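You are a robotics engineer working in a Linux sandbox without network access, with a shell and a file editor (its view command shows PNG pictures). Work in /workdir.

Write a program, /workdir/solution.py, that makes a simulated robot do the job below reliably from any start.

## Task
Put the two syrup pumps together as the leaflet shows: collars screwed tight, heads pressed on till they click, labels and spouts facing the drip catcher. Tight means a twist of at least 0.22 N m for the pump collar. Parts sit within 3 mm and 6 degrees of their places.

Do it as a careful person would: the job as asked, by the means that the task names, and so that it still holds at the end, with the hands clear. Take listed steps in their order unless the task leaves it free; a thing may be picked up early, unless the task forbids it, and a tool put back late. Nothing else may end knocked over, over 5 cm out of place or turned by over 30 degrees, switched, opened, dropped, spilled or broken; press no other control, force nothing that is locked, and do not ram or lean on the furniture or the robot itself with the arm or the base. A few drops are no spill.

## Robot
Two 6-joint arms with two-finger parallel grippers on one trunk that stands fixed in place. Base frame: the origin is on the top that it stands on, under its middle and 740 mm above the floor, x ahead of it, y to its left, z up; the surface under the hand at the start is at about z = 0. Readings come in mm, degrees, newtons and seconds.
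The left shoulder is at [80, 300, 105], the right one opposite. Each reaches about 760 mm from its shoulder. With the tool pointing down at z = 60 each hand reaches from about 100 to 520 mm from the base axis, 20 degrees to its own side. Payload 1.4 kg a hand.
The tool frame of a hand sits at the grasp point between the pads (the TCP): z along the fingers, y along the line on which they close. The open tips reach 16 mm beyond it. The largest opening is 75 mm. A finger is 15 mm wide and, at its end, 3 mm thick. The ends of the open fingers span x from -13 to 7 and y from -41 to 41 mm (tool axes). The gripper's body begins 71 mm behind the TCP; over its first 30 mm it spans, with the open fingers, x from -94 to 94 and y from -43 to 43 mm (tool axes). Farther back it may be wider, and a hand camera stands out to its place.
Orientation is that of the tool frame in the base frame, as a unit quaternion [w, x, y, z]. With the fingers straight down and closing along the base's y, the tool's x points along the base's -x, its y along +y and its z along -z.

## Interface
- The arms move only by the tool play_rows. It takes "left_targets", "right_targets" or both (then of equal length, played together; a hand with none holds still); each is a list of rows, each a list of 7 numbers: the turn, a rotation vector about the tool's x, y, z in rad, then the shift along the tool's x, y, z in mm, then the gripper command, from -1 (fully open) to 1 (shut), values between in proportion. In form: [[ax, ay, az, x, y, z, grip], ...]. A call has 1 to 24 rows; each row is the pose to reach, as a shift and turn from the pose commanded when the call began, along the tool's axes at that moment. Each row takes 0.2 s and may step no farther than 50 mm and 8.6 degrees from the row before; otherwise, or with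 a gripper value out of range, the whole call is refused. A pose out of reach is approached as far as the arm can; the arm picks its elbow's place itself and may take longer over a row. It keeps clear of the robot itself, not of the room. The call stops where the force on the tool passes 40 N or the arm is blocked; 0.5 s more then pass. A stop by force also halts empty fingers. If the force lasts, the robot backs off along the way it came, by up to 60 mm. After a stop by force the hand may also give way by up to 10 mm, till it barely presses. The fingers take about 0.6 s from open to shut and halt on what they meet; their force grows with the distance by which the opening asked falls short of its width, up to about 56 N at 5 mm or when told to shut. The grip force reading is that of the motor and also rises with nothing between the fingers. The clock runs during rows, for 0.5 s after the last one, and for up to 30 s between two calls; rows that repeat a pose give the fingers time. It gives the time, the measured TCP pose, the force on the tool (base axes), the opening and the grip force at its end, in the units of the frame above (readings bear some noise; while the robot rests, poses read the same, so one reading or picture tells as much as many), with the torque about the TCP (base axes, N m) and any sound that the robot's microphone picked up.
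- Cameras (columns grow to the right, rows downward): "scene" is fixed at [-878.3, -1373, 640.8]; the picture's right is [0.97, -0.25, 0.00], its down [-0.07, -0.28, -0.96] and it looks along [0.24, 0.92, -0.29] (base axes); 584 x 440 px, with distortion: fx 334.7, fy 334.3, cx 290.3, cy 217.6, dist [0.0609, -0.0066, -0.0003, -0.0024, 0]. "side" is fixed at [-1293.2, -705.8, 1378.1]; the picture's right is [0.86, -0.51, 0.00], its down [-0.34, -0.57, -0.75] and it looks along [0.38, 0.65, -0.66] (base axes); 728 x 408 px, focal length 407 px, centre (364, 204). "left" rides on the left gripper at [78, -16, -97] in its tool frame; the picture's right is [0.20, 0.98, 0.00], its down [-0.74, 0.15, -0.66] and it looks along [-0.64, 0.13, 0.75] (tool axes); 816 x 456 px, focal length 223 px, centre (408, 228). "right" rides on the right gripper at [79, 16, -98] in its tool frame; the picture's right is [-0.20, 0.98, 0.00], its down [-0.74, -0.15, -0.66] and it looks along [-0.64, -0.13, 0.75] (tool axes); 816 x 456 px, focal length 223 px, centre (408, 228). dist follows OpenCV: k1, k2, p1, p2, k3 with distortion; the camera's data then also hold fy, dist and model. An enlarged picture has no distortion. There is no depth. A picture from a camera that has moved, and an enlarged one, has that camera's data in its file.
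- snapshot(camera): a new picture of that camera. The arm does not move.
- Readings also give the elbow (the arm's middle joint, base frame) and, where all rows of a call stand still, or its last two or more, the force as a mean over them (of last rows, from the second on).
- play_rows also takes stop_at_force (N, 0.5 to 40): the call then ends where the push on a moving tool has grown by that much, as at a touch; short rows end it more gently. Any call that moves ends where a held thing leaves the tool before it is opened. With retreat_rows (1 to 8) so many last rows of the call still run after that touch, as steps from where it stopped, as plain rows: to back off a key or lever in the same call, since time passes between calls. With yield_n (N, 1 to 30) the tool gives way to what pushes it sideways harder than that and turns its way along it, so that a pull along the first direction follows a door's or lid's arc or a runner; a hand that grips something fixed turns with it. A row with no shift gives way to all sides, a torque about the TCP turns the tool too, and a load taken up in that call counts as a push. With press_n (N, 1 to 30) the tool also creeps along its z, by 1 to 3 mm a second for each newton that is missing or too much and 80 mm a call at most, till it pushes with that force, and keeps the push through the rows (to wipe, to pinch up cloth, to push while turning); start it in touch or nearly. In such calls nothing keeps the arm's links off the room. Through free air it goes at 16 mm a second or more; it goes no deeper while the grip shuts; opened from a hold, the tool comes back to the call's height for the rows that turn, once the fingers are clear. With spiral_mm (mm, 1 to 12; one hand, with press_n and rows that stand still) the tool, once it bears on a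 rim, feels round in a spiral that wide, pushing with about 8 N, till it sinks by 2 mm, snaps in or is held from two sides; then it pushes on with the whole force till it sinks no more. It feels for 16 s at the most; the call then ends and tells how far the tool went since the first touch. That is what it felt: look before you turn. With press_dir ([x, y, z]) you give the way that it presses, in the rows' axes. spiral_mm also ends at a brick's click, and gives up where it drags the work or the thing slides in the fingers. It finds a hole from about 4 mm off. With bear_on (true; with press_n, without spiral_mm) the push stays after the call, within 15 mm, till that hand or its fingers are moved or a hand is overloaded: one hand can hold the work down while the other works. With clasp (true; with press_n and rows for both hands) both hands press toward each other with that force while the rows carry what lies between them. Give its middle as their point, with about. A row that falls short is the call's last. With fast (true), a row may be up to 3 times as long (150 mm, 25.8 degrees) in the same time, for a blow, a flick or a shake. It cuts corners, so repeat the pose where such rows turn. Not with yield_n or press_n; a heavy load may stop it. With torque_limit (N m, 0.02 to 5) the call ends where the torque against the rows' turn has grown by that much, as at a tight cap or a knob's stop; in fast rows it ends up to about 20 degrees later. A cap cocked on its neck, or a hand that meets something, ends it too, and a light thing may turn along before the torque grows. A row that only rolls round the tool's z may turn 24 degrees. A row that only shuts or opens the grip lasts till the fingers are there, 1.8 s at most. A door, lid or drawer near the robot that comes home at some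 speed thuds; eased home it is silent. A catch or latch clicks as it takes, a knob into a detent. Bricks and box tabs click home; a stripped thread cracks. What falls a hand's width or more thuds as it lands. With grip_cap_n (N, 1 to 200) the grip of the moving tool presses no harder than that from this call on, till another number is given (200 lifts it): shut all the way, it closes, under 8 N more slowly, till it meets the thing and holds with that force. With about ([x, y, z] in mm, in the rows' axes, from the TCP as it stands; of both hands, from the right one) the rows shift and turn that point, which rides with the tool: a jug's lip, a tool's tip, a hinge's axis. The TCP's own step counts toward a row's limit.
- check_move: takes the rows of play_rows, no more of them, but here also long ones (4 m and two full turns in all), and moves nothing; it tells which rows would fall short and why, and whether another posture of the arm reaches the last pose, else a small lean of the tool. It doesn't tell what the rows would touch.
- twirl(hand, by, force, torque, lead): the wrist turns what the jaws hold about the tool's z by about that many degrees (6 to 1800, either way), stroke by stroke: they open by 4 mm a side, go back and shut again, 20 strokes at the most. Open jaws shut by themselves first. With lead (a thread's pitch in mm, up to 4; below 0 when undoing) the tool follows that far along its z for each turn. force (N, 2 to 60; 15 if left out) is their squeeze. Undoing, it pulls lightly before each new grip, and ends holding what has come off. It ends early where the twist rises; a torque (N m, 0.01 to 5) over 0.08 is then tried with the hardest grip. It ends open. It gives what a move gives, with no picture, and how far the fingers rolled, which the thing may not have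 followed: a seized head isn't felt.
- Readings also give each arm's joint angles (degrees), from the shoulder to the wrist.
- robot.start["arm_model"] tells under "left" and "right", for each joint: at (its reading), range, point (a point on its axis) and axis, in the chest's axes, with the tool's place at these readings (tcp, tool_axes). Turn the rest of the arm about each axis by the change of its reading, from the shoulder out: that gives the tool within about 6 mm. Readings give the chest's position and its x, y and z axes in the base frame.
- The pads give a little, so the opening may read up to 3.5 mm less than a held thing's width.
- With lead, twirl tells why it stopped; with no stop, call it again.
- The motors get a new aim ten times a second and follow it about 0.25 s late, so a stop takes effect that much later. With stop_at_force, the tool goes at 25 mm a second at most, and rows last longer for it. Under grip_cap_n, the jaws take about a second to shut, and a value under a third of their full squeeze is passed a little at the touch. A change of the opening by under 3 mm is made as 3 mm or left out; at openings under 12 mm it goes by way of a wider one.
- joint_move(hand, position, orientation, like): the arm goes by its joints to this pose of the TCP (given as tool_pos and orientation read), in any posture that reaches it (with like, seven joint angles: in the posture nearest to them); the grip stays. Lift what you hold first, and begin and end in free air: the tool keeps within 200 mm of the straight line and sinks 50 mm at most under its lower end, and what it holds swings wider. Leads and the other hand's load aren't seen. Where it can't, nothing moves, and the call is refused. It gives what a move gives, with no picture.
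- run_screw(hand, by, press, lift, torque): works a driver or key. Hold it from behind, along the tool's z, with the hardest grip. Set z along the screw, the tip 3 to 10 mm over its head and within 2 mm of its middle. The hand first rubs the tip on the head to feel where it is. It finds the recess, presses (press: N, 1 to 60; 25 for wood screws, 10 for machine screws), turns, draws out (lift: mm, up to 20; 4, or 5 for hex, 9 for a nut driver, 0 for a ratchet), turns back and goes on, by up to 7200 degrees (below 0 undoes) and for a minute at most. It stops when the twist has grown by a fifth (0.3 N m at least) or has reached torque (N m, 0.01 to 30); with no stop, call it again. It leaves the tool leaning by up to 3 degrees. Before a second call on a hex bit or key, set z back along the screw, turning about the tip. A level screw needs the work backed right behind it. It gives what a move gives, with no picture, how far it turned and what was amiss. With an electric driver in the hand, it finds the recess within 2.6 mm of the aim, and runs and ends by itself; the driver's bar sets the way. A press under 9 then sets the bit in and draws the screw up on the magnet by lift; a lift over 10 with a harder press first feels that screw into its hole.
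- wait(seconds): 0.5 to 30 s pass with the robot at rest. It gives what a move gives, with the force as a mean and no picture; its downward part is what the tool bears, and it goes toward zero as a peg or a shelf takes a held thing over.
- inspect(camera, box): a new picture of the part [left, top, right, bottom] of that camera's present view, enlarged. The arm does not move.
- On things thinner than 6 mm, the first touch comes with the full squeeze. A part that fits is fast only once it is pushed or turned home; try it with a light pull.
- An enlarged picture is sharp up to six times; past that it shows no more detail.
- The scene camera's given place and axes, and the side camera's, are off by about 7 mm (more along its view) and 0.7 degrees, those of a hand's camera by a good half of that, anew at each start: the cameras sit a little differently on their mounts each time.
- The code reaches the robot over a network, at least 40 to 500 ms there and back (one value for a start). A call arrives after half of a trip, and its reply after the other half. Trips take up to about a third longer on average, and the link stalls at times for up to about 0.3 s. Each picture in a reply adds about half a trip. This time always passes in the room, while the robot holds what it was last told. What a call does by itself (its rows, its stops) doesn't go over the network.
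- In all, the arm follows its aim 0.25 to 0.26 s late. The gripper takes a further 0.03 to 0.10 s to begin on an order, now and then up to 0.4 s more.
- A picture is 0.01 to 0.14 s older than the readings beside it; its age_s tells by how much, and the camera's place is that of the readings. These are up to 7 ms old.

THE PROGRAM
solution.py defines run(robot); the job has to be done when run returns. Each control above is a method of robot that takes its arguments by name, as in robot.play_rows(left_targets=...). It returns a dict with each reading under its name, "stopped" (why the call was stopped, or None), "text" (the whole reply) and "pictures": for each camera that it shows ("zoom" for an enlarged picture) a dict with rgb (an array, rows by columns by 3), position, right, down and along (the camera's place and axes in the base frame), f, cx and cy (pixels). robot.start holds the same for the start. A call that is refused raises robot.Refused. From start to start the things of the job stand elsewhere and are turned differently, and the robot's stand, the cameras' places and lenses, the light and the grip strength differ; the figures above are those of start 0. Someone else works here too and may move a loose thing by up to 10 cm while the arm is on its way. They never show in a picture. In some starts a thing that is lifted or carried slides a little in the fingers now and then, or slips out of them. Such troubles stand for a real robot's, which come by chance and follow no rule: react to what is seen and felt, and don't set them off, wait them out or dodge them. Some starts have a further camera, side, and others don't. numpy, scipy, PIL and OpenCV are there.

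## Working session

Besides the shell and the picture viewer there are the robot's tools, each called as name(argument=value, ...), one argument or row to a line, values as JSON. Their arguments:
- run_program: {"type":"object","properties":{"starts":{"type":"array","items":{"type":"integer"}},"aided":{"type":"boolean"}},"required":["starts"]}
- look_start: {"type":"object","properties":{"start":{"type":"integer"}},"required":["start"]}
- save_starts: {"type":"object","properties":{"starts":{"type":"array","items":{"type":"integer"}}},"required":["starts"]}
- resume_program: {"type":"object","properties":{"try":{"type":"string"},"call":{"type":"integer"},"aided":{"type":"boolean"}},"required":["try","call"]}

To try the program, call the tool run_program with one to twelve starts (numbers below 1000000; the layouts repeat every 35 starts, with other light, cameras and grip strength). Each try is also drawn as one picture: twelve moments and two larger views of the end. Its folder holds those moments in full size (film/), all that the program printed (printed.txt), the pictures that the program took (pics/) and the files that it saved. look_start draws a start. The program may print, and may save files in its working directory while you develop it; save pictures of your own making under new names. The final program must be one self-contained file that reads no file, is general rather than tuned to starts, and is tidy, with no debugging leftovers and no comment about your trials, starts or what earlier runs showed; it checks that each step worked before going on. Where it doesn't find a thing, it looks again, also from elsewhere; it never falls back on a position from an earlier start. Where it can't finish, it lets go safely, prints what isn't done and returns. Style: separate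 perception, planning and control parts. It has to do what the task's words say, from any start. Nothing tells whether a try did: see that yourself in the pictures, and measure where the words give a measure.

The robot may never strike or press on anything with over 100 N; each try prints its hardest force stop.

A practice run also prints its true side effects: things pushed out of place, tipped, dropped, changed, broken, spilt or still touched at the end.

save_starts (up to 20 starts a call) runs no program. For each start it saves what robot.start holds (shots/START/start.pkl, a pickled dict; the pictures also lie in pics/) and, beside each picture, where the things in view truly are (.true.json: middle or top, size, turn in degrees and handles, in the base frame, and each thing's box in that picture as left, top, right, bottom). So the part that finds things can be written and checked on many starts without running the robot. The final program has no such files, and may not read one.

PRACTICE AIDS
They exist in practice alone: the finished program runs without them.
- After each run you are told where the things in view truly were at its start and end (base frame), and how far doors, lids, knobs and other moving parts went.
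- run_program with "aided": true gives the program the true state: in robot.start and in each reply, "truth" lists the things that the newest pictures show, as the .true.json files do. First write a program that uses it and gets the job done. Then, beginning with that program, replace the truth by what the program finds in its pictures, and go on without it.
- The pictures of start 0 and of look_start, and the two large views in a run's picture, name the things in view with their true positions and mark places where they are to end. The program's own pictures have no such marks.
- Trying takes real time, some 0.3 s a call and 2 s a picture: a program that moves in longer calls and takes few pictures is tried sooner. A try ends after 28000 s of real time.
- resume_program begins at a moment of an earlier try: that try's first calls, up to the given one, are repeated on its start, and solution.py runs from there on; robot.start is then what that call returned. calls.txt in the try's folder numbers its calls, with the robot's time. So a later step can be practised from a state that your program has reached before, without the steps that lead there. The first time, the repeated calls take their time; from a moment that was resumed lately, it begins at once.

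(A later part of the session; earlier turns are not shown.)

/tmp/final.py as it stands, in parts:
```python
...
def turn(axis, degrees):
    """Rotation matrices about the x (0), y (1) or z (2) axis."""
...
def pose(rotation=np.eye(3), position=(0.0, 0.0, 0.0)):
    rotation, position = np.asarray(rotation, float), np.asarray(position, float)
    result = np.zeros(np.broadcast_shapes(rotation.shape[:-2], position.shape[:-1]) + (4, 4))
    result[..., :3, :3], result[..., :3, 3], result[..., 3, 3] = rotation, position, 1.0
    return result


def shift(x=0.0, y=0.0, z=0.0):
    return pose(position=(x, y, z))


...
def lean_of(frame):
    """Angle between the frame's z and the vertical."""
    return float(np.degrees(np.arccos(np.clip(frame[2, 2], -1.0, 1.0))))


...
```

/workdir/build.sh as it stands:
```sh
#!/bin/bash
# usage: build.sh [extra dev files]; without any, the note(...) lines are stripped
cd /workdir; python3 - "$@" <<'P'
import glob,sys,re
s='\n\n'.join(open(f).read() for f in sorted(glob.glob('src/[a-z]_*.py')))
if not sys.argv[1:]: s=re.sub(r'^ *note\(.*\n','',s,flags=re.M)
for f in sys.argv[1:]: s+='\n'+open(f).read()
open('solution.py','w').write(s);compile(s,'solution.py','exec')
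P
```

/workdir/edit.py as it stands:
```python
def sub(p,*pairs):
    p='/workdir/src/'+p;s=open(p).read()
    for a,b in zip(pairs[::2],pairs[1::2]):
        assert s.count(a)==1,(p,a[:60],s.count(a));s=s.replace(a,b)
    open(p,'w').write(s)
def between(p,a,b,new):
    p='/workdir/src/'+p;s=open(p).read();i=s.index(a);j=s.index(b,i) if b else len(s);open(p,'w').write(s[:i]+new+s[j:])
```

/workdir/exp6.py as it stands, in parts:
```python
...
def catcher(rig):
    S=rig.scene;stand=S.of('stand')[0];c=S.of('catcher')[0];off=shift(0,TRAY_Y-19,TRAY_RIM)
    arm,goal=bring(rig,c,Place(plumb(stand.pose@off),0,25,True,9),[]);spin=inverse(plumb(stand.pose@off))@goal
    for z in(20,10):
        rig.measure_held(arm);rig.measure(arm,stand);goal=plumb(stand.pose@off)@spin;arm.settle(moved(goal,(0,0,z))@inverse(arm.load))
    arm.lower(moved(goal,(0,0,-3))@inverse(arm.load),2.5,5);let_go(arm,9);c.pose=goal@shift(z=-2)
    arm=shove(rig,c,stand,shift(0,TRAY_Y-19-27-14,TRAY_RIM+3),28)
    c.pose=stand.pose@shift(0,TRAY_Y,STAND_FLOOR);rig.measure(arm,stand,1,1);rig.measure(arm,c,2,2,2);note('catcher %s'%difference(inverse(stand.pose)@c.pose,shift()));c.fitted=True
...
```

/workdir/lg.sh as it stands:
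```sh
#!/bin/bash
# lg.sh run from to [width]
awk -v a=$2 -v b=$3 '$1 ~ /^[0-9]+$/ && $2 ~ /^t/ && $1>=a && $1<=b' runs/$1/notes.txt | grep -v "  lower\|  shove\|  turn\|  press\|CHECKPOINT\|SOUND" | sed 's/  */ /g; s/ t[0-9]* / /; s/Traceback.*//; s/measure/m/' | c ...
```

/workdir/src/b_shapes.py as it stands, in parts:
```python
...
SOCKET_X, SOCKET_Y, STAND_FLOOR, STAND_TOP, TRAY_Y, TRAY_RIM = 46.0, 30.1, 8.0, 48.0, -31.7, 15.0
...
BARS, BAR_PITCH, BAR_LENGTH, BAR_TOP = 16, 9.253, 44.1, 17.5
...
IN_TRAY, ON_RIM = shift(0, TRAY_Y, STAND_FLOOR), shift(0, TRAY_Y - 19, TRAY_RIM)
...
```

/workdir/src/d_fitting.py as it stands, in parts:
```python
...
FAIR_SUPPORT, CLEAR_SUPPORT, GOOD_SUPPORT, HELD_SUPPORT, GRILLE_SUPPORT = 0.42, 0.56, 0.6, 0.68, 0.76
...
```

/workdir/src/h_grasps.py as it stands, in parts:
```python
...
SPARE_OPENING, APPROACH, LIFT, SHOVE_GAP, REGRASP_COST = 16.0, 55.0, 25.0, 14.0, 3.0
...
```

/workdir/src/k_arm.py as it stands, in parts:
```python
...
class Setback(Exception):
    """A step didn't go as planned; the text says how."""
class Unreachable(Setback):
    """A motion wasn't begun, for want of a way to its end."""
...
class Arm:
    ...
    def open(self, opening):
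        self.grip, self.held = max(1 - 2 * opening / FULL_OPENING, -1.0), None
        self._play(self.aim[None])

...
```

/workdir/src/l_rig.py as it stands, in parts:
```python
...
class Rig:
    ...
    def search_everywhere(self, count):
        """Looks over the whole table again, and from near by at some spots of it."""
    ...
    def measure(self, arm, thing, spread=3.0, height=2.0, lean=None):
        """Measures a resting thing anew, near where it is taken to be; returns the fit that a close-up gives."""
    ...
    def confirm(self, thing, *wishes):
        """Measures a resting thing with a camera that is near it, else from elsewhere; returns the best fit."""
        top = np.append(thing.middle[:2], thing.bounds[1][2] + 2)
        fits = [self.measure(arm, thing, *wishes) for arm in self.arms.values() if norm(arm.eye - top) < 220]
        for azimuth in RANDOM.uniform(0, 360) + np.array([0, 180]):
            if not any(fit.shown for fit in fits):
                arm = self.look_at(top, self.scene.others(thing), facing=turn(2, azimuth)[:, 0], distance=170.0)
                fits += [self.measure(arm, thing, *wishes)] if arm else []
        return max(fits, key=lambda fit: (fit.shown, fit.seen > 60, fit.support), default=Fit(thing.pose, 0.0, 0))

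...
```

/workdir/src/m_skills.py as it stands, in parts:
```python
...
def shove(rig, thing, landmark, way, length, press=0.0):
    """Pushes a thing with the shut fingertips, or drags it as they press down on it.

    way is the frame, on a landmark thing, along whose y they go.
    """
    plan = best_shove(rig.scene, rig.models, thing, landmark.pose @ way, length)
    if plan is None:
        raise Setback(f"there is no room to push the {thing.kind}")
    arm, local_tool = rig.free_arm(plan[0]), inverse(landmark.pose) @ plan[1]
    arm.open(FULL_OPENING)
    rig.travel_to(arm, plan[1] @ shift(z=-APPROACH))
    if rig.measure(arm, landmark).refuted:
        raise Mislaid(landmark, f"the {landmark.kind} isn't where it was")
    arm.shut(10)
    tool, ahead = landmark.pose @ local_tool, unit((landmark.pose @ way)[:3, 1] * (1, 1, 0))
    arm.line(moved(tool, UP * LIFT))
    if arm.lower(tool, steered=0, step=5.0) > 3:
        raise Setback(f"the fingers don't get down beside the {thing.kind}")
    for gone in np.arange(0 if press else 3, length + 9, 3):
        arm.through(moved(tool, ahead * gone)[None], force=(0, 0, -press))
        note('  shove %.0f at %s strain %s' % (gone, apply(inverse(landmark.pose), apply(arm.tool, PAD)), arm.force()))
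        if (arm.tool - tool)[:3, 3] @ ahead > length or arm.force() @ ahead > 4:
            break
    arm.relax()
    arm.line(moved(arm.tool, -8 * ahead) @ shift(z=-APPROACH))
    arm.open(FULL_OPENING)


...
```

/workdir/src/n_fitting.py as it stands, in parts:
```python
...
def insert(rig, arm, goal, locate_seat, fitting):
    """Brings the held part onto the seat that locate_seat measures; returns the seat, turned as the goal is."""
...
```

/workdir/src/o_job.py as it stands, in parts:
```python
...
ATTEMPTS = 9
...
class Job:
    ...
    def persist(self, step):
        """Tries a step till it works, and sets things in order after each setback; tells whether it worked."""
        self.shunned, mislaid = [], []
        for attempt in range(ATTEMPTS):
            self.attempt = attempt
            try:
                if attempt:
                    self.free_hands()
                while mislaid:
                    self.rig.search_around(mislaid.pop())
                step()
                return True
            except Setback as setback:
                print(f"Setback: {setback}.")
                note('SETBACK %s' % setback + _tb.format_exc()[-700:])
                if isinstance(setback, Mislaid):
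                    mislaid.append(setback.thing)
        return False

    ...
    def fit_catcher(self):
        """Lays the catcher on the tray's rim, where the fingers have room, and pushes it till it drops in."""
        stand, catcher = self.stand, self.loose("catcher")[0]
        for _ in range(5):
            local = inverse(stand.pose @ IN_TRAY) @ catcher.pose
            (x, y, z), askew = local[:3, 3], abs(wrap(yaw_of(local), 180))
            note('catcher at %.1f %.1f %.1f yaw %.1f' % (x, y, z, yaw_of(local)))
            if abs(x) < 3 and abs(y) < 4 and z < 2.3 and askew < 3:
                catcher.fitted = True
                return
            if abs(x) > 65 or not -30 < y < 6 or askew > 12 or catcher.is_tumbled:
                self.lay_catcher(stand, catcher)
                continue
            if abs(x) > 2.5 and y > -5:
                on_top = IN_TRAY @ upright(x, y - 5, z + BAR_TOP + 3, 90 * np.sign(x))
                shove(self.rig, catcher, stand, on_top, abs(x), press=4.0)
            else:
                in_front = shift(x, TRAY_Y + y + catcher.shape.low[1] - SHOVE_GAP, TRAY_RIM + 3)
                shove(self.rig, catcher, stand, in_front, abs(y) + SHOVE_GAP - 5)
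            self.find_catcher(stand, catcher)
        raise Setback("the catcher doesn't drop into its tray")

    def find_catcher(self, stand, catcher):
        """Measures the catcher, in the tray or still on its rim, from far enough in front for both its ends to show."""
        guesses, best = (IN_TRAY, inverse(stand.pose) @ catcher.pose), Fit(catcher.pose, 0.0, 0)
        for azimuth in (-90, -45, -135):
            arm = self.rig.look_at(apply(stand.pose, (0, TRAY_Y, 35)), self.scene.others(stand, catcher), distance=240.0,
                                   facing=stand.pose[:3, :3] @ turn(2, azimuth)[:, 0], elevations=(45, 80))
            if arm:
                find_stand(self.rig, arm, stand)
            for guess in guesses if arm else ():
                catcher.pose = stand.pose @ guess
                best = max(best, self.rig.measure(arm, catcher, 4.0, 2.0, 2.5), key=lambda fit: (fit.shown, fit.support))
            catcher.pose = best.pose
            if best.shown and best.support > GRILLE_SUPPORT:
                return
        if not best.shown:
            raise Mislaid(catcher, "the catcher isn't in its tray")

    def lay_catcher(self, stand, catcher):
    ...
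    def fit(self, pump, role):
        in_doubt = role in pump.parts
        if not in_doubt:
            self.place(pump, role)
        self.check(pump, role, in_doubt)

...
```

```bash
cd /workdir && ./lg.sh 040_start157 500 565 110 | head -60; grep -n "^def best_shove" -A32 src/h_grasps.py
```

```text
500 in spring [ -0.1 -0.3 -0.3 -0.1 -1. 137.8]
505 #86 m barrel s0.87 n204 d[-0.1 -0.1 -0. -0. 0.8 1.6] at [369.9 142.4 25.9]
506 floor width 10.6
506 SHIFTED by [-24. -29.5 0. ]
506 STEP 7 fit the spring of the honey jar
506 move spring left tilt 30 final True
509 #87 m spring s0.66 n167 d[-0.1 -0.2 0. -0.9 -0.6 -0.7] at [467.6 482.6 -0.2]
515 #88 m spring s0.67 n167 d[ 0. 0. 0. 0.1 -0.1 -0.3] at [466.7 482.9 0.2]
519 gripped 13.3 of 14.0 miss 1.0
521 #89 held spring s0.75 n103 d[ 0.1 -2. -0.1 -1.4 0.2 -0.7] at [466. 482.2 19.3]
521 draw in [ 0. -114.9 0. ] of [ 0. -114.9 0. ] rise 10
524 #90 held spring s0.73 n105 d[ 0.3 3. -0.1 0.9 -0.4 1.5] at [347.9 206.5 172.8]
525 #91 m honey jar s0.30 n111 d[-0.2 0.1 0.7 -0.3 -2. -0.4] at [346.4 202.1 8.8]
525 #92 m honey jar s0.38 n122 d[-0.6 1.2 -3.5 -1.4 -4.8 0.4] at [344. 198.9 9.5]
526 #93 m barrel s0.22 n123 d[-0.1 0. -0. 0.3 1.6 -0.3] at [347.1 205.8 25.1]
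526 #94 m barrel s0.26 n122 d[-0.6 0.6 0. -3.5 4.1 -2.9] at [342.6 207.7 22.6]
529 #95 held spring s0.74 n101 d[-0.2 2.9 0.1 -0. 0.2 0.3] at [346.4 204.4 170.5]
530 #96 m honey jar s0.30 n109 d[ 0. -0.1 0.8 -0.4 -2.1 1.5] at [346.5 202.3 10.7]
530 #97 m honey jar s0.38 n125 d[-0.3 1. -3.3 -0.9 -4.9 -0.8] at [344.8 199.2 8.4]
531 #98 m barrel s0.22 n122 d[ 0. 0.2 -0. 0.3 1. 1.4] at [347. 205.3 26.8]
531 #99 m barrel s0.35 n125 d[-1.1 1.2 0. 0.1 8.8 4.4] at [345.6 211.8 29.9]
532 over spring [ 0.1 0.3 -0.2 -0.5 -0.2 155.7]
539 in spring [ 0.2 0.2 -0. 0.7 -0.9 135.3]
544 #100 m barrel s0.26 n201 d[0.1 0.2 0. 1.3 0.8 1. ] at [347.9 205.3 26.5]
544 #101 m barrel s0.29 n192 d[-0.8 0.9 -0. 3.7 0.6 -0.6] at [349.5 204.1 24.8]
544 SETBACK the honey jar isn't where it wasin persist
554 doubted []
554 found stand s1.03 lean 0 at [398.8 186.2 27.4]
554 searched around [375.5 157.4]: missing []
554 STEP 7 fit the spring of the honey jar
556 #102 m barrel s0.82 n216 d[ 0.2 -0.2 0. 0. 0.3 -2.2] at [370.3 233.5 26.6]
557 floor width 16.1
559 #103 m barrel s0.84 n212 d[-0.1 -0. -0. -0.2 0.1 -2.1] at [369.9 233. 26.7]
560 floor width 16.2
562 #104 m barrel s0.86 n195 d[-0. -0. 0. -0.1 0.7 -2.2] at [370.1 233.7 26.6]
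563 floor width 16.2
563 SETBACK the spring isn't in its barrel
376:def best_shove(scene, models, thing, start, length):
377-    """For pushing a thing along the y of a frame with the shut fingertips: the hand and its first tool pose."""
378-    tools = np.array([start @ grasp_pose(tip_depth(tilt), azimuth, tilt)
379-                      for azimuth in ALL_ROUND for tilt in range(-30, 70, 10)])
380-    before = np.stack([tools, tools @ shift(z=-APPROACH), moved(tools, (0, 0, LIFT))], 1)
381-    pushing = np.stack([tools, moved(tools, start[:3, 1] * length)], 1)
382-    costs = np.array([station_costs(Space(models[hand], scene.obstacles(), 0.0), before)
383-                      + station_costs(Space(models[hand], scene.obstacles(thing), 0.0), pushing) for hand in HANDS])
384-    costs += 0.8 * (1 + tools[:, 2, 2]) + 2 * (1 - np.abs(tools[:, :3, 1] @ start[:3, 1]))
385-    row, index = np.unravel_index(np.argmin(costs), costs.shape)
386-    return (HANDS[row], tools[index]) if np.isfinite(costs[row, index]) else None
387-
388-
389-def viewpoints(space, start, point, occluders, facing=None, distance=200.0, elevations=(20, 70)):
390-    """Postures from which the camera shows a point, the most convenient first.
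391-
392-    facing is a level direction from the point toward the camera, if that matters.
393-    """
394-    count, hand = 1500, space.model.hand
395-    azimuth = RANDOM.uniform(0, 360, count) if facing is None else (
396-        np.degrees(np.arctan2(facing[1], facing[0])) + RANDOM.uniform(-60, 60, count))
397-    sight = (turn(2, azimuth) @ turn(1, -90 - RANDOM.uniform(*elevations, count)) @ turn(2, RANDOM.uniform(0, 360, count)))
398-    off_middle = turn(1, RANDOM.uniform(-25, 25, count)) @ turn(0, -RANDOM.uniform(14, 26, count))
399-    cameras = pose(sight @ off_middle, point - sight[..., 2] * distance * RANDOM.uniform(0.85, 1.3, (count, 1)))
400-    joints = space.postures(cameras @ inverse(space.model.mount()))
401-    keep = np.flatnonzero(np.isfinite(joints).all(1))
402-    keep = keep[~hidden_from(cameras[keep, :3, 3], point, occluders)]
403-    keep = keep[space.clearance(joints[keep]) > 20]
404-    costs = posture_cost(hand, joints[keep]) + np.abs(joints[keep] - start).max(1) / 80
405-    if facing is not None:
406-        costs += 4 * (1 + unit(sight[keep, :2, 2]) @ facing[:2])
407-    return [(costs[k], joints[keep[k]]) for k in np.argsort(costs)[:6]]
```

```bash
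cd /workdir && tail -c 200 /tmp/r0.txt; grep -n "class Fit" -B12 -A32 src/d_fitting.py; cat > lo1.py <<'E'
import glob,re,sys
rows=[]
for f in sorted(glob.glob('runs/0[23]*/notes.txt')):
    if f.split('/')[1][:3]<'026': continue
    step=None;grp=[]
    def flush():
        global grp
        if grp and any(k.endswith('jar') for k,_,_,_ in grp) and 4<=step<=15 and step not in(11,13): rows.append((max(s for _,s,n,_ in grp),f.split('/')[1],step,grp))
        grp=[]
    for l in open(f):
        m=re.match(r'(\d+) t\d+ STEP (\d+)',l)
        if m: flush();step=int(m[2])
        m=re.match(r'(\d+) t\d+ #\d+ measure (\w+(?: jar)?) s([\d.]+) n(\d+)',l)
        if m: grp.append((m[2],float(m[3]),int(m[4]),int(m[1])))
        else: flush()
print(len(rows))
for r in sorted(rows)[:22]: print(r[:3],r[3][0][3],[(k[:3],s,n) for k,s,n,_ in r[3]])
E
python3 lo1.py
```

```text
ok [1.02 0.69 0.54 0.54 0.53 0.52]
038_start158 10s 15 ok [1.05 0.69 0.57 0.56 0.51 0.48]
039_start153 11s 15 ok [1.06 0.63 0.61 0.58 0.56 0.53]
040_start157 12s 15 ok [1.17 0.83 0.63 0.63 0.61 0.6 ]
1-# ======================================================================================
2-# Perception: measuring a pose by the edges in pictures
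3-# ======================================================================================
4-
5-RANDOM = np.random.default_rng(0)
6-FAIR_SUPPORT, CLEAR_SUPPORT, GOOD_SUPPORT, HELD_SUPPORT, GRILLE_SUPPORT = 0.42, 0.56, 0.6, 0.68, 0.76
7-
8-
9-@dataclass
10:class Fit:
11-    """A measured pose, the share of its edges that the pictures show, and how many were in sight."""
12-    pose: np.ndarray
13-    support: float
14-    seen: int
15-
16-    @property
17-    def shown(self):
18-        return self.seen > 20 and self.support > FAIR_SUPPORT
19-
20-    @property
21-    def clear(self):
22-        return self.shown and self.support > CLEAR_SUPPORT
23-
24-    @property
25-    def refuted(self):
26-        return self.seen > 60 and self.support < 0.75 * FAIR_SUPPORT
27-
28-
29-def freedom(turns, shifts, axes=np.eye(3)):
30-    """Columns of likely turns (degrees) and shifts (mm) about and along the given axes."""
31-    columns = np.kron(np.eye(2), axes) * np.concatenate([turns, shifts])
32-    return columns[:, norm(columns.T) > 0]
33-
34-
35-def displaced(frame, pivot, motion):
36-    return shift(*pivot) @ small_motion(motion) @ shift(*-pivot) @ frame
37-
38-
39-def smoothed(view, step):
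40-    octave = int(max(np.round(np.log2(step)), 0))
41-    if octave not in view.cache:
42-        view.cache[octave] = cv2.GaussianBlur(view.rgb, (0, 0), 0.7 * 2 ** octave)
720
(0.0, '026_start70', 4) 625 [('bro', 0.0, 0), ('bro', 0.0, 0)]
(0.0, '026_start70', 4) 633 [('bro', 0.0, 0), ('bro', 0.0, 0)]
(0.0, '026_start70', 5) 689 [('hon', 0.0, 0), ('hon', 0.0, 0)]
(0.0, '026_start70', 5) 693 [('hon', 0.0, 0), ('hon', 0.0, 0)]
(0.0, '026_start73', 4) 267 [('bro', 0.0, 0), ('bro', 0.0, 0)]
(0.0, '026_start73', 4) 274 [('bro', 0.0, 0), ('bro', 0.0, 0)]
(0.0, '026_start73', 5) 341 [('hon', 0.0, 0), ('hon', 0.0, 0)]
(0.0, '026_start73', 5) 349 [('hon', 0.0, 0), ('hon', 0.0, 0)]
(0.0, '026_start76', 4) 287 [('bro', 0.0, 0), ('bro', 0.0, 0)]
(0.0, '026_start76', 4) 294 [('bro', 0.0, 0), ('bro', 0.0, 0)]
(0.0, '026_start76', 5) 353 [('hon', 0.0, 0), ('hon', 0.0, 0)]
(0.0, '026_start76', 5) 361 [('hon', 0.0, 0), ('hon', 0.0, 0)]
(0.0, '026_start77', 5) 380 [('hon', 0.0, 0), ('hon', 0.0, 0)]
(0.0, '026_start77', 5) 388 [('hon', 0.0, 0), ('hon', 0.0, 0)]
(0.0, '026_start80', 5) 335 [('hon', 0.0, 0), ('hon', 0.0, 0)]
(0.0, '026_start80', 5) 343 [('hon', 0.0, 0), ('hon', 0.0, 0)]
(0.0, '026_start81', 4) 284 [('bro', 0.0, 0), ('bro', 0.0, 0)]
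(0.0, '026_start81', 4) 292 [('bro', 0.0, 0), ('bro', 0.0, 0)]
(0.0, '026_start81', 5) 380 [('hon', 0.0, 0), ('hon', 0.0, 0)]
(0.0, '026_start81', 5) 388 [('hon', 0.0, 0), ('hon', 0.0, 0)]
(0.0, '027_start105', 4) 291 [('bro', 0.0, 0), ('bro', 0.0, 0)]
(0.0, '027_start105', 4) 299 [('bro', 0.0, 0), ('bro', 0.0, 0)]
```

```bash
cd /workdir && cat >> lo1.py <<'E'
print('----')
import collections
print(collections.Counter((r[2],'none' if r[0]==0 else 'weak' if r[0]<=0.42 else 'shown') for r in rows).most_common())
for r in [r for r in sorted(rows) if r[0]>0][:32]: print(r[:3],r[3][0][3],[(k[:3],s,n) for k,s,n,_ in r[3]])
E
python3 lo1.py | sed -n '/----/,$p'; cat /tmp/r0.txt | tr -d '\0' | grep 177
```

```text
----
[((8, 'shown'), 84), ((9, 'shown'), 82), ((6, 'shown'), 74), ((7, 'shown'), 74), ((5, 'none'), 66), ((12, 'shown'), 66), ((14, 'shown'), 64), ((15, 'shown'), 64), ((10, 'shown'), 61), ((4, 'none'), 57), ((4, 'shown'), 19), ((5, 'shown'), 8), ((10, 'none'), 1)]
(0.66, '026_start77', 4) 283 [('bro', 0.66, 113)]
(0.67, '026_start76', 6) 605 [('bro', 0.67, 160), ('bar', 0.59, 118), ('bar', 0.61, 138)]
(0.67, '027_start113', 4) 261 [('bro', 0.67, 59)]
(0.68, '026_start76', 6) 596 [('bro', 0.68, 161), ('bar', 0.58, 118), ('bar', 0.59, 134)]
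(0.68, '026_start77', 4) 289 [('bro', 0.68, 114)]
(0.69, '027_start107', 8) 501 [('bro', 0.47, 131), ('bro', 0.47, 130), ('bar', 0.69, 120)]
(0.69, '027_start116', 4) 245 [('bro', 0.69, 89)]
(0.7, '026_start70', 6) 883 [('bro', 0.7, 118), ('bar', 0.66, 101)]
(0.7, '034_start107', 14) 1099 [('bro', 0.54, 58), ('bro', 0.54, 58), ('col', 0.7, 180), ('plu', 0.7, 93)]
(0.71, '026_start76', 8) 725 [('bro', 0.71, 87), ('bar', 0.67, 94)]
(0.71, '027_start107', 8) 531 [('bro', 0.49, 112), ('bro', 0.48, 111), ('bar', 0.71, 116)]
(0.71, '027_start107', 8) 523 [('bro', 0.51, 113), ('bro', 0.52, 113), ('bar', 0.71, 120)]
(0.71, '027_start116', 4) 252 [('bro', 0.71, 103)]
(0.71, '034_start107', 14) 1105 [('bro', 0.57, 59), ('bro', 0.56, 60), ('col', 0.71, 184), ('plu', 0.69, 111)]
(0.72, '027_start106', 8) 576 [('bro', 0.63, 100), ('bar', 0.72, 115)]
(0.72, '027_start107', 12) 857 [('hon', 0.48, 129), ('hon', 0.49, 129), ('bar', 0.72, 175), ('plu', 0.66, 134)]
(0.72, '027_start108', 12) 813 [('hon', 0.58, 132), ('hon', 0.57, 132), ('bar', 0.72, 120), ('plu', 0.64, 124)]
(0.72, '035_start150', 5) 382 [('hon', 0.72, 103)]
(0.72, '035_start150', 9) 602 [('hon', 0.57, 123), ('hon', 0.58, 123), ('bar', 0.72, 112)]
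(0.72, '036_start142', 4) 233 [('bro', 0.72, 184)]
(0.73, '026_start80', 4) 272 [('bro', 0.73, 84)]
(0.73, '027_start106', 14) 1178 [('bro', 0.67, 92), ('col', 0.73, 176), ('plu', 0.72, 108)]
(0.73, '027_start106', 14) 1169 [('bro', 0.69, 91), ('col', 0.71, 173), ('plu', 0.73, 108)]
(0.73, '027_start107', 8) 506 [('bro', 0.51, 112), ('bro', 0.49, 111), ('bar', 0.73, 114)]
(0.73, '027_start107', 14) 1097 [('bro', 0.63, 61), ('col', 0.73, 178), ('plu', 0.65, 92)]
(0.73, '027_start107', 14) 1107 [('bro', 0.65, 58), ('col', 0.73, 183), ('plu', 0.65, 83)]
(0.73, '027_start108', 12) 805 [('hon', 0.58, 135), ('hon', 0.57, 135), ('bar', 0.73, 120), ('plu', 0.64, 123)]
(0.73, '035_start118', 12) 958 [('hon', 0.53, 122), ('hon', 0.53, 123), ('bar', 0.73, 116), ('plu', 0.61, 131)]
(0.73, '035_start119', 9) 577 [('hon', 0.63, 142), ('bar', 0.73, 116)]
(0.73, '035_start119', 14) 1111 [('bro', 0.64, 60), ('col', 0.73, 180), ('plu', 0.71, 75)]
(0.73, '035_start121', 9) 686 [('hon', 0.66, 122), ('bar', 0.73, 115)]
(0.73, '035_start140', 8) 561 [('bro', 0.55, 140), ('bro', 0.56, 140), ('bar', 0.73, 118)]
040_start177 6s 15 ok [1.01 0.64 0.52 0.51 0.49 0.49]
```

```bash
cd /workdir && cat > lo2.py <<'E'
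import glob,re,sys,collections
rows=collections.defaultdict(list)
for f in sorted(glob.glob('runs/0[234]*/notes.txt')):
    if f.split('/')[1][:3]<'026': continue
    for l in open(f):
        m=re.match(r'(\d+) t\d+ STEP (\d+)',l)
        if m: step=int(m[2])
        m=re.match(r'(\d+) t\d+ #\d+ measure (\w+(?: jar)?) s([\d.]+) n(\d+)',l)
        if m and (m[2]=='stand' or m[2]=='barrel' and step in(6,7)): rows[m[2],f.split('/')[1].replace('start',''),step,int(m[1])].append((float(m[3]),int(m[4])))
for kind in('stand','barrel'):
    R=sorted((max(v),k[1:]) for k,v in rows.items() if k[0]==kind and max(v)[1]>20)
    print(kind,len(R));print('; '.join('%.2f n%d %s s%d c%d'%(*a,*b) for a,b in R[:45 if kind=='stand' else 10]))
E
python3 lo2.py; for s in 159 176 178; do grep "catcher at\|SETBACK\|SHIFTED\|found" runs/040_start$s/notes.txt | tail -n +18 | head -7 | cut -c1-90; done
```

```text
stand 470
0.08 n184 040_157 s2 c150; 0.15 n205 040_177 s2 c429; 0.17 n129 040_157 s2 c144; 0.17 n178 040_157 s2 c147; 0.19 n233 040_177 s2 c423; 0.20 n173 040_157 s1 c84; 0.21 n109 040_157 s2 c142; 0.21 n184 035_123 s1 c57; 0.21 n196 039_157 s1 c174; 0.23 n172 040_177 s1 c361; 0.23 n192 040_177 s2 c421; 0.24 n140 040_177 s2 c426; 0.26 n166 039_157 s1 c176; 0.26 n190 035_123 s1 c60; 0.28 n145 035_123 s1 c55; 0.29 n146 040_175 s1 c121; 0.29 n221 039_157 s1 c179; 0.33 n141 040_175 s1 c104; 0.51 n64 035_150 s3 c187; 0.52 n77 031_107 s18 c1104; 0.54 n30 026_80 s3 c172; 0.56 n101 035_121 s2 c157; 0.56 n118 035_121 s2 c149; 0.56 n171 038_151 s1 c84; 0.60 n165 027_106 s1 c109; 0.60 n170 039_153 s1 c84; 0.61 n147 035_118 s1 c81; 0.61 n235 039_151 s1 c133; 0.62 n43 036_145 s3 c222; 0.62 n159 036_143 s1 c66; 0.62 n160 027_106 s1 c59; 0.62 n160 027_106 s1 c67; 0.62 n169 027_106 s1 c85; 0.63 n84 026_77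 s3 c182; 0.63 n115 036_88 s3 c184; 0.63 n120 036_88 s3 c176; 0.63 n155 027_108 s1 c60; 0.63 n160 027_108 s1 c105; 0.63 n161 037_155 s1 c59; 0.63 n167 035_150 s1 c97; 0.63 n170 027_108 s1 c82; 0.63 n170 038_151 s1 c108; 0.63 n170 039_151 s1 c81; 0.63 n194 039_153 s1 c109; 0.64 n45 036_144 s3 c254
barrel 237
0.26 n122 040_157 s7 c526; 0.29 n192 040_157 s7 c544; 0.35 n125 040_157 s7 c531; 0.59 n134 026_76 s6 c597; 0.61 n138 026_76 s6 c606; 0.65 n95 026_80 s6 c457; 0.66 n101 026_70 s6 c884; 0.68 n107 026_70 s6 c875; 0.71 n88 026_80 s6 c466; 0.72 n228 027_108 s6 c411
40 t79 found spring s1.45 lean 0 at [ 365.7 -222.5   15.2]
40 t79 catcher at 55.2 -265.5 -7.9 yaw -164.6
47 t120 SETBACK the catcher lies otherwise than planned for.pose @ ON_RIM), final=True, sp
48 t122 catcher at 125.7 -245.9 -7.7 yaw -165.4
81 t169 SHIFTED by [-32.8 -55.4   0. ]
81 t169 catcher at -0.0 -19.0 6.9 yaw 180.0
81 t169 SETBACK there is no room to push the catcherTraceback (most recent call last):
40 t80 found spring s1.37 lean 0 at [ 369.1 -223.5   15.1]
40 t80 catcher at -198.4 146.8 -7.0 yaw 161.1
77 t159 SHIFTED by [ 12.5 -46.4   0. ]
77 t159 catcher at -0.0 -18.9 7.2 yaw 180.0
77 t159 SETBACK there is no room to push the catcherTraceback (most recent call last):
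77 t159 catcher at -0.0 -18.9 7.2 yaw 180.0
77 t159 SETBACK there is no room to push the catcherTraceback (most recent call last):
40 t83 found spring s1.41 lean 0 at [154.1 -33.   13.2]
40 t83 catcher at -92.5 -171.4 -7.5 yaw -90.0
73 t157 SHIFTED by [-55.3   6.    0. ]
73 t157 catcher at -0.1 -19.0 7.0 yaw 0.0
73 t157 SETBACK there is no room to push the catcherTraceback (most recent call last):
73 t157 catcher at -0.1 -19.0 7.0 yaw 0.0
73 t157 SETBACK there is no room to push the catcherTraceback (most recent call last):
```

```bash
cd /workdir && grep -n "refuted" src/*.py | cut -c1-170; grep -n "^class Setback" -A22 src/k_arm.py src/*.py | head -30; grep -n "TRAY_RIM\|SHOVE_GAP\|ON_RIM" src/b_shapes.py src/h_grasps.py; cat exp19.py
```

```text
src/d_fitting.py:25:    def refuted(self):
src/m_skills.py:39:    require_at(thing, planned, not rig.measure(arm, thing, 1.0, 1.0).refuted)
src/m_skills.py:141:    if rig.measure(arm, landmark).refuted:
src/n_fitting.py:48:    if not fits[-1].shown and any(fit.refuted for fit in fits):
src/o_job.py:178:        if fits and all(fit.refuted for fit in fits):
src/o_job.py:213:        if not fit.shown and (in_doubt or fit.refuted):
src/k_arm.py:6:class Setback(Exception):
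src/k_arm.py-7-    """A step didn't go as planned; the text says how."""
src/k_arm.py-8-
src/k_arm.py-9-
src/k_arm.py-10-class Unreachable(Setback):
src/k_arm.py-11-    """A motion wasn't begun, for want of a way to its end."""
src/k_arm.py-12-
src/k_arm.py-13-
src/k_arm.py-14-class HeldUp(Setback):
src/k_arm.py-15-    """A motion was ended on its way."""
src/k_arm.py-16-
src/k_arm.py-17-
src/k_arm.py-18-class Mislaid(Setback):
src/k_arm.py-19-    """A thing isn't where it was taken to be."""
src/k_arm.py-20-
src/k_arm.py-21-    def __init__(self, thing, text):
src/k_arm.py-22-        super().__init__(text)
src/k_arm.py-23-        self.thing = thing
src/k_arm.py-24-
src/k_arm.py-25-
src/k_arm.py-26-class Arm:
src/k_arm.py-27-    """One arm: its latest readings, what it holds, and motions given as true poses of the tool.
src/k_arm.py-28-
--
src/k_arm.py:6:class Setback(Exception):
src/k_arm.py-7-    """A step didn't go as planned; the text says how."""
src/k_arm.py-8-
src/k_arm.py-9-
src/k_arm.py-10-class Unreachable(Setback):
src/k_arm.py-11-    """A motion wasn't begun, for want of a way to its end."""
src/b_shapes.py:224:SOCKET_X, SOCKET_Y, STAND_FLOOR, STAND_TOP, TRAY_Y, TRAY_RIM = 46.0, 30.1, 8.0, 48.0, -31.7, 15.0
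src/b_shapes.py:232:IN_TRAY, ON_RIM = shift(0, TRAY_Y, STAND_FLOOR), shift(0, TRAY_Y - 19, TRAY_RIM)
src/b_shapes.py:233:TRAY_WALL = ((STAND_FLOOR, 4), (10.5, 4), (TRAY_RIM, 2))
src/h_grasps.py:6:SPARE_OPENING, APPROACH, LIFT, SHOVE_GAP, REGRASP_COST = 16.0, 55.0, 25.0, 14.0, 3.0
src/h_grasps.py:338:                near = np.min([thing.distance(behind + UP * rise) for rise in (0, 8, 16)], 0) < SHOVE_GAP
src/h_grasps.py:343:            if best_shove(self.scene, self.models, thing, way, length + SHOVE_GAP):
LAST=1
_lay=Job.lay_catcher;_cnt=[0]
_settle=Arm.settle;_lower=Arm.lower
def lay(self,stand,catcher):
    _cnt[0]+=1
    if _cnt[0]>1: return _lay(self,stand,catcher)
    k=int(abs(stand.pose[0,3])*1000)%7;off=stand.pose[:3,0]*[8,7,-10,17,-30,12,-6][k];note('OFFSET %s'%[8,7,-10,17,-30,12,-6][k])
    def settle(arm,tool,*a,**kw):
        near=arm.held is not None and norm((tool@arm.load-stand.pose)[:2,3])<80
        return _settle(arm,moved(tool,off*near),*a,**kw)
    def lower(arm,tool,*a,**kw):
        near=arm.held is not None and norm((tool@arm.load-stand.pose)[:2,3])<80
        return _lower(arm,moved(tool,off*near),*a,**kw)
    Arm.settle,Arm.lower=settle,lower
    try: _lay(self,stand,catcher)
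    finally: Arm.settle,Arm.lower=_settle,_lower
Job.lay_catcher=lay
```

```bash
cd /workdir && python3 - <<'E'
import sys; sys.path.insert(0,'/workdir')
from edit import *
sub('d_fitting.py','''    @property
    def refuted(self):
        return self.seen > 60 and self.support < 0.75 * FAIR_SUPPORT
''','''    @property
    def telling(self):
        return self.seen > 60

    @property
    def refuted(self):
        return self.telling and self.support < 0.75 * FAIR_SUPPORT
''')
sub('l_rig.py','(fit.shown, fit.seen > 60, fit.support)','(fit.shown, fit.telling, fit.support)')
sub('m_skills.py','''    if rig.measure(arm, landmark).refuted:
''','''    fit = rig.measure(arm, landmark)
    if fit.telling and not fit.shown:
''','raise Setback(f"there is no room to push the','raise Unreachable(f"there is no room to push the')
sub('n_fitting.py','any(fit.refuted for fit in fits)','any(fit.telling for fit in fits)')
sub('o_job.py','if fits and all(fit.refuted for fit in fits):','if any(fit.telling for fit in fits) and not any(fit.clear for fit in fits):',
'''                while mislaid:
''','''                if attempt == ATTEMPTS - 3:
                    self.rig.search_everywhere(2)
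                while mislaid:
''')
between('o_job.py','''            if abs(x) > 65 or not''','''    def find_catcher''','''            if abs(x) > 65 or not -30 < y < 6 or askew > 12 or lean_of(local) > 25:
                self.lay_catcher(stand, catcher)
            else:
                self.push_catcher(stand, catcher, x, y, z)
                self.find_catcher(stand, catcher)
        raise Setback("the catcher doesn't drop into its tray")

    def push_catcher(self, stand, catcher, x, y, z):
        """Moves the catcher toward its place, from which it is x, y, z off: by its front if there is room, else by its top."""
        on_top = IN_TRAY @ shift(x, y - 5, z + BAR_TOP + 3)
        in_front = shift(x, TRAY_Y + y + catcher.shape.low[1] - SHOVE_GAP, TRAY_RIM + 3)
        if abs(x) > 2.5 and y > -5:
            return shove(self.rig, catcher, stand, on_top @ pose(turn(2, 90 * np.sign(x))), abs(x), press=4.0)
        try:
            shove(self.rig, catcher, stand, in_front, abs(y) + SHOVE_GAP - 5)
        except Unreachable:
            shove(self.rig, catcher, stand, on_top, abs(y), press=4.0)

''')
E
sed -n 95,135p src/o_job.py
cat > exp21.py <<'E'
# dev: no room in front of the catcher
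LAST=1
_shove=shove
def shove(rig,thing,landmark,way,length,press=0.0):
    if not press and thing is not landmark: raise Unreachable('test')
    return _shove(rig,thing,landmark,way,length,press)
E
export OMP_NUM_THREADS=1; ./build.sh devlog.py exp21.py
```

```text
            self.rig.park(arm)

    def loose(self, kind):
        """The things of a kind that aren't fitted yet; the table is searched again if none is known."""
        for searched in range(2):
            things = [thing for thing in self.scene.of(kind) if not thing.fitted]
            if things:
                return things
            if not searched:
                self.rig.search_everywhere(4)
        raise Setback(f"no {kind} can be found")

    @property
    def stand(self):
        return self.loose("stand")[0]

    def fit_catcher(self):
        """Lays the catcher on the tray's rim, where the fingers have room, and pushes it till it drops in."""
        stand, catcher = self.stand, self.loose("catcher")[0]
        for _ in range(5):
            local = inverse(stand.pose @ IN_TRAY) @ catcher.pose
            (x, y, z), askew = local[:3, 3], abs(wrap(yaw_of(local), 180))
            note('catcher at %.1f %.1f %.1f yaw %.1f' % (x, y, z, yaw_of(local)))
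            if abs(x) < 3 and abs(y) < 4 and z < 2.3 and askew < 3:
                catcher.fitted = True
                return
            if abs(x) > 65 or not -30 < y < 6 or askew > 12 or lean_of(local) > 25:
                self.lay_catcher(stand, catcher)
            else:
                self.push_catcher(stand, catcher, x, y, z)
                self.find_catcher(stand, catcher)
        raise Setback("the catcher doesn't drop into its tray")

    def push_catcher(self, stand, catcher, x, y, z):
        """Moves the catcher toward its place, from which it is x, y, z off: by its front if there is room, else by its top."""
        on_top = IN_TRAY @ shift(x, y - 5, z + BAR_TOP + 3)
        in_front = shift(x, TRAY_Y + y + catcher.shape.low[1] - SHOVE_GAP, TRAY_RIM + 3)
        if abs(x) > 2.5 and y > -5:
            return shove(self.rig, catcher, stand, on_top @ pose(turn(2, 90 * np.sign(x))), abs(x), press=4.0)
        try:
            shove(self.rig, catcher, stand, in_front, abs(y) + SHOVE_GAP - 5)
```

run_program(
  starts=[177,179,180,181],
)

```text
start 177: the program ran to its end; ended at 246 s after 134 calls; force stops 0; side effects: none; picture: runs/041_start177/film.png
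truly, at the start (base frame, mm): syrup stand middle [380.0, -29.0, 24.0], turned -87.0 degrees; drip catcher middle [112.0, -49.0, 9.0], turned -87.0 degrees; brown sugar jar middle [407.0, 130.0, 67.0], turned 164.0 degrees; pump barrel middle [278.0, 212.0, 14.0], turned -61.0 degrees; pump spring middle [216.0, 98.0, 15.0], turned -7.0 degrees; pump plunger middle [320.0, 198.0, 46.0], turned -92.0 degrees; honey jar middle [503.0, -178.0, 67.0], turned -176.0 degrees; pump barrel middle [208.0, -223.0, 14.0], turned -95.0 degrees; pump spring middle [339.0, -199.0, 15.0], turned 175.0 degrees; pump plunger middle [262.0, -271.0, 46.0], turned -84.0 degrees; pump collar middle [434.0, 325.0, 16.0], turned -74.0 degrees; pump head middle [271.0, 31.0, 14.0], turned 167.0 degrees; pump collar middle [626.0, -171.0, 16.0], turned 7.0 degrees; pump head middle [423.0, -320.0, 14.0], turned 70.0 degrees; parts drainer middle [321.0, 226.0, 24.0], turned -92.0 degrees; parts drainer middle [264.0, -299.0, 24.0], turned -84.0 degrees
truly, at the end (base frame, mm): syrup stand middle [380.0, -29.0, 24.0], turned -87.0 degrees; drip catcher middle [348.0, -32.0, 17.0], turned -87.0 degrees; brown sugar jar middle [407.0, 130.0, 67.0], turned 164.0 degrees; pump barrel middle [278.0, 212.0, 14.0], turned -61.0 degrees; pump spring middle [216.0, 98.0, 15.0], turned -7.0 degrees; pump plunger middle [320.0, 198.0, 46.0], turned -92.0 degrees; honey jar middle [503.0, -178.0, 67.0], turned -176.0 degrees; pump barrel middle [208.0, -223.0, 14.0], turned -95.0 degrees; pump spring middle [339.0, -199.0, 15.0], turned 175.0 degrees; pump plunger middle [262.0, -271.0, 46.0], turned -84.0 degrees; pump collar middle [434.0, 325.0, 16.0], turned -74.0 degrees; pump head middle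 [271.0, 31.0, 14.0], turned 167.0 degrees; pump collar middle [626.0, -171.0, 16.0], turned 7.0 degrees; pump head middle [423.0, -320.0, 14.0], turned 70.0 degrees; parts drainer middle [321.0, 226.0, 24.0], turned -92.0 degrees; parts drainer middle [264.0, -299.0, 24.0], turned -84.0 degrees
Both pumps are assembled.

start 179: the program ran to its end; ended at 245 s after 125 calls; force stops 0; side effects: none; picture: runs/041_start179/film.png
truly, at the start (base frame, mm): syrup stand middle [395.0, 391.0, 24.0], turned -102.0 degrees; drip catcher middle [262.0, 420.0, 9.0], turned -88.0 degrees; brown sugar jar middle [448.0, 537.0, 67.0], turned 93.0 degrees; pump barrel middle [144.0, 504.0, 11.0], turned 30.0 degrees; pump spring middle [437.0, 649.0, 15.0], turned -42.0 degrees; pump plunger middle [363.0, 590.0, 46.0], turned -90.0 degrees; honey jar middle [570.0, 303.0, 67.0], turned 114.0 degrees; pump barrel middle [113.0, 2.0, 11.0], turned -38.0 degrees; pump collar middle [225.0, 691.0, 16.0], turned -104.0 degrees; pump head middle [292.0, 733.0, 14.0], turned -12.0 degrees; pump collar middle [485.0, 69.0, 16.0], turned 72.0 degrees; pump head middle [181.0, 207.0, 14.0], turned -9.0 degrees; lacquer rice box middle [375.0, -435.0, 25.0], turned -90.0 degrees; rice box cover middle [413.0, -150.0, 18.0], turned -90.0 degrees; long divider middle [281.0, -150.0, 24.0], turned -90.0 degrees; parts drainer middle [363.0, 618.0, 24.0], turned -90.0 degrees
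truly, at the end (base frame, mm): syrup stand middle [395.0, 391.0, 24.0], turned -102.0 degrees; drip catcher middle [365.0, 397.0, 17.0], turned -102.0 degrees; brown sugar jar middle [448.0, 537.0, 67.0], turned 93.0 degrees; pump barrel middle [144.0, 504.0, 11.0], turned 30.0 degrees; pump spring middle [437.0, 649.0, 15.0], turned -42.0 degrees; pump plunger middle [363.0, 590.0, 46.0], turned -90.0 degrees; honey jar middle [570.0, 303.0, 67.0], turned 114.0 degrees; pump barrel middle [113.0, 2.0, 11.0], turned -38.0 degrees; pump spring middle [232.0, 211.0, 15.0], turned -132.0 degrees; pump collar middle [225.0, 691.0, 16.0], turned -104.0 degrees; pump head middle [292.0, 733.0, 14.0], turned -12.0 degrees; pump collar middle [485.0, 69.0, 16.0], turned 72.0 degrees; pump head middle [181.0, 207.0, 14.0], turned -9.0 degrees; parts drainer middle [305.0, 134.0, 24.0], turned -91.0 degrees; parts drainer middle [363.0, 618.0, 24.0], turned -90.0 degrees; leaflet middle [609.0, 588.0, 133.0], turned -89.0 degrees
Both pumps are assembled.

start 180: the program ran to its end; ended at 362 s after 196 calls; force stops 0; side effects: none; picture: runs/041_start180/film.png
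truly, at the start (base frame, mm): syrup stand middle [371.0, 226.0, 24.0], turned 3.0 degrees; drip catcher middle [140.0, 137.0, 9.0], turned -159.0 degrees; brown sugar jar middle [152.0, 406.0, 67.0], turned -76.0 degrees; pump barrel middle [233.0, 306.0, 11.0], turned -7.0 degrees; pump plunger middle [295.0, 402.0, 46.0], turned -90.0 degrees; honey jar middle [431.0, -92.0, 67.0], turned -11.0 degrees; pump barrel middle [514.0, 30.0, 11.0], turned 88.0 degrees; pump spring middle [355.0, -31.0, 15.0], turned -150.0 degrees; pump plunger middle [295.0, -42.0, 46.0], turned -90.0 degrees; pump collar middle [452.0, 468.0, 16.0], turned 87.0 degrees; pump head middle [162.0, 256.0, 14.0], turned -1.0 degrees; pump collar middle [638.0, 10.0, 16.0], turned 83.0 degrees; pump head middle [144.0, -72.0, 14.0], turned 41.0 degrees; rice box cover middle [413.0, -350.0, 18.0], turned -90.0 degrees; long divider middle [281.0, -350.0, 24.0], turned -90.0 degrees; short divider middle [245.0, -350.0, 24.0], turned -90.0 degrees
truly, at the end (base frame, mm): syrup stand middle [371.0, 226.0, 24.0], turned 3.0 degrees; drip catcher middle [371.0, 194.0, 17.0], turned -177.0 degrees; brown sugar jar middle [152.0, 406.0, 67.0], turned -76.0 degrees; pump barrel middle [233.0, 306.0, 11.0], turned -7.0 degrees; pump plunger middle [295.0, 402.0, 46.0], turned -90.0 degrees; honey jar middle [431.0, -92.0, 67.0], turned -11.0 degrees; pump barrel middle [514.0, 30.0, 11.0], turned 88.0 degrees; pump spring middle [355.0, -31.0, 15.0], turned -150.0 degrees; pump plunger middle [295.0, -42.0, 46.0], turned -90.0 degrees; pump collar middle [452.0, 468.0, 16.0], turned 87.0 degrees; pump head middle [162.0, 256.0, 14.0], turned -1.0 degrees; pump collar middle [638.0, 10.0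, 16.0], turned 83.0 degrees; pump head middle [144.0, -72.0, 14.0], turned 41.0 degrees; leaflet middle [606.0, 291.0, 133.0], turned -92.0 degrees; parts drainer middle [295.0, -70.0, 24.0], turned -90.0 degrees; parts drainer middle [295.0, 430.0, 24.0], turned -90.0 degrees
Setback: the catcher slipped out of the fingers.
Setback: the catcher doesn't drop into its tray.
Both pumps are assembled.

start 181: the program ran to its end; ended at 299 s after 149 calls; force stops 0; side effects: none; picture: runs/041_start181/film.png
truly, at the start (base frame, mm): syrup stand middle [370.0, -20.0, 24.0], turned -88.0 degrees; drip catcher middle [178.0, 14.0, 9.0], turned -173.0 degrees; brown sugar jar middle [383.0, 164.0, 67.0], turned -115.0 degrees; pump barrel middle [150.0, 139.0, 11.0], turned 27.0 degrees; pump spring middle [364.0, 313.0, 15.0], turned -163.0 degrees; honey jar middle [415.0, -239.0, 67.0], turned 6.0 degrees; pump barrel middle [174.0, -273.0, 11.0], turned 174.0 degrees; pump spring middle [429.0, -141.0, 15.0], turned 38.0 degrees; pump plunger middle [299.0, -221.0, 46.0], turned -92.0 degrees; pump collar middle [415.0, 307.0, 16.0], turned -85.0 degrees; pump head middle [183.0, 258.0, 14.0], turned -91.0 degrees; pump collar middle [406.0, -328.0, 16.0], turned 56.0 degrees; pump head middle [136.0, -133.0, 14.0], turned -135.0 degrees; parts drainer middle [299.0, -248.0, 24.0], turned -92.0 degrees; parts drainer middle [295.0, 230.0, 24.0], turned -90.0 degrees; long divider middle [281.0, -550.0, 24.0], turned -90.0 degrees
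truly, at the end (base frame, mm): syrup stand middle [372.0, -20.0, 24.0], turned -88.0 degrees; drip catcher middle [341.0, -22.0, 17.0], turned -88.0 degrees; brown sugar jar middle [383.0, 164.0, 67.0], turned -115.0 degrees; pump barrel middle [150.0, 139.0, 11.0], turned 27.0 degrees; pump spring middle [364.0, 313.0, 15.0], turned -163.0 degrees; pump plunger middle [295.0, 202.0, 46.0], turned -90.0 degrees; honey jar middle [415.0, -239.0, 67.0], turned 6.0 degrees; pump barrel middle [174.0, -273.0, 11.0], turned 174.0 degrees; pump plunger middle [299.0, -221.0, 46.0], turned -92.0 degrees; pump collar middle [415.0, 307.0, 16.0], turned -85.0 degrees; pump head middle [183.0, 258.0, 14.0], turned -91.0 degrees; pump collar middle [406.0, -328.0, 16.0], turned 56.0 degrees; pump head middle [136.0, -133.0, 14.0], turned -135.0 degrees; parts drainer middle [295.0, 230.0, 24.0], turned -90.0 degrees; parts drainer middle [299.0, -248.0, 24.0], turned -92.0 degrees; leaflet middle [591.0, 57.0, 133.0], turned -92.0 degrees
Both pumps are assembled.
```

```bash
cd /workdir && for s in 177 179 180 181; do echo == $s; grep "catcher at\|SETBACK\|missing" runs/041_start$s/notes.txt | cut -c1-70; done; ./lg.sh 041_start180 40 75 110 | tail -n +20 | head -30
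```

```text
== 177
40 t81 survey missing []
40 t81 catcher at 8.0 -237.9 -7.6 yaw -179.4
77 t159 catcher at 0.1 -19.0 6.9 yaw -180.0
108 t208 catcher at 1.0 -9.2 3.1 yaw -179.9
134 t245 catcher at 0.7 -0.1 -0.7 yaw -0.0
== 179
40 t88 survey missing []
40 t88 catcher at -0.9 -104.5 -7.6 yaw -165.9
70 t158 catcher at -0.0 -19.0 7.0 yaw -180.0
98 t199 catcher at 0.8 -13.1 3.4 yaw -0.0
125 t243 catcher at 0.3 0.7 -0.7 yaw 0.0
== 180
40 t87 survey missing []
40 t87 catcher at -234.5 -46.2 -7.8 yaw 17.9
53 t141 SETBACK the catcher slipped out of the fingers* rise), 8.0)
67 t166 searched around [129.3 136.1]: missing []
67 t166 catcher at -235.1 -44.5 -8.4 yaw 17.6
100 t211 catcher at 0.0 -19.1 6.7 yaw -0.0
126 t248 catcher at -0.8 -12.4 3.1 yaw 0.0
151 t288 catcher at -0.6 -7.9 3.0 yaw -0.1
174 t325 catcher at -1.0 -4.5 2.9 yaw 0.1
196 t360 SETBACK the catcher doesn't drop into its trayTraceback (most
196 t360 catcher at -0.8 0.5 -0.6 yaw -0.1
== 181
40 t89 survey missing []
40 t89 catcher at -41.1 -160.8 -7.4 yaw 95.0
72 t169 catcher at 0.0 -19.1 6.8 yaw -180.0
101 t219 catcher at 0.8 -10.6 3.2 yaw 179.9
126 t259 catcher at 1.0 -6.3 2.9 yaw -179.9
149 t297 catcher at 0.8 0.1 -0.8 yaw 0.2
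40 label honey jar [0. 2.4 3.7 1.4] [0. 0. 0. 1.]
40 survey missing []
40 STEP 1 put the drip catcher in its tray
40 catcher at -234.5 -46.2 -7.8 yaw 17.9
40 move catcher left tilt 10 final True
44 #0 m catcher s0.92 n300 d[-0.2 0.1 0. -1.2 -0.4 0.3] at [129.1 135.4 0.3]
44 #1 TAKEN catcher s0.92 n300 d[-0.2 0.1 0. -1.2 -0.4 0.3] at [129.1 135.4 0.3]
47 #2 m catcher s0.90 n299 d[-0.1 0.1 0.1 0.1 0. 0.1] at [129.2 135.4 0.4]
47 #3 TAKEN catcher s0.90 n299 d[-0.1 0.1 0.1 0.1 0. 0.1] at [129.2 135.4 0.4]
52 gripped 53.5 of 53.2 miss 0.8
53 SETBACK the catcher slipped out of the fingers* rise), 8.0)
65 doubted []
65 found catcher s1.32 lean 0 at [129.5 137.2 7.5]
67 #4 m catcher s0.92 n308 d[-0.2 -0.1 -0.1 0.2 0.4 -0.1] at [129.8 137.6 -0.6]
67 #5 TAKEN catcher s0.92 n308 d[-0.2 -0.1 -0.1 0.2 0.4 -0.1] at [129.8 137.6 -0.6]
67 searched around [129.3 136.1]: missing []
67 STEP 1 put the drip catcher in its tray
67 catcher at -235.1 -44.5 -8.4 yaw 17.6
67 move catcher left tilt 10 final True
70 #6 m catcher s0.92 n297 d[-0. 0.3 0.1 0.3 -0.3 1. ] at [130. 137.2 0.4]
70 #7 TAKEN catcher s0.92 n297 d[-0. 0.3 0.1 0.3 -0.3 1. ] at [130. 137.2 0.4]
73 #8 m catcher s0.93 n297 d[ 0.1 0. -0. -0.1 -0.2 0.1] at [129.9 137. 0.5]
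73 #9 TAKEN catcher s0.93 n297 d[ 0.1 0. -0. -0.1 -0.2 0.1] at [129.9 137. 0.5]
75 gripped 53.5 of 53.2 miss 1.2
```

```bash
cd /workdir && export OMP_NUM_THREADS=1; ./build.sh devlog.py
```

```text
(no output)
```

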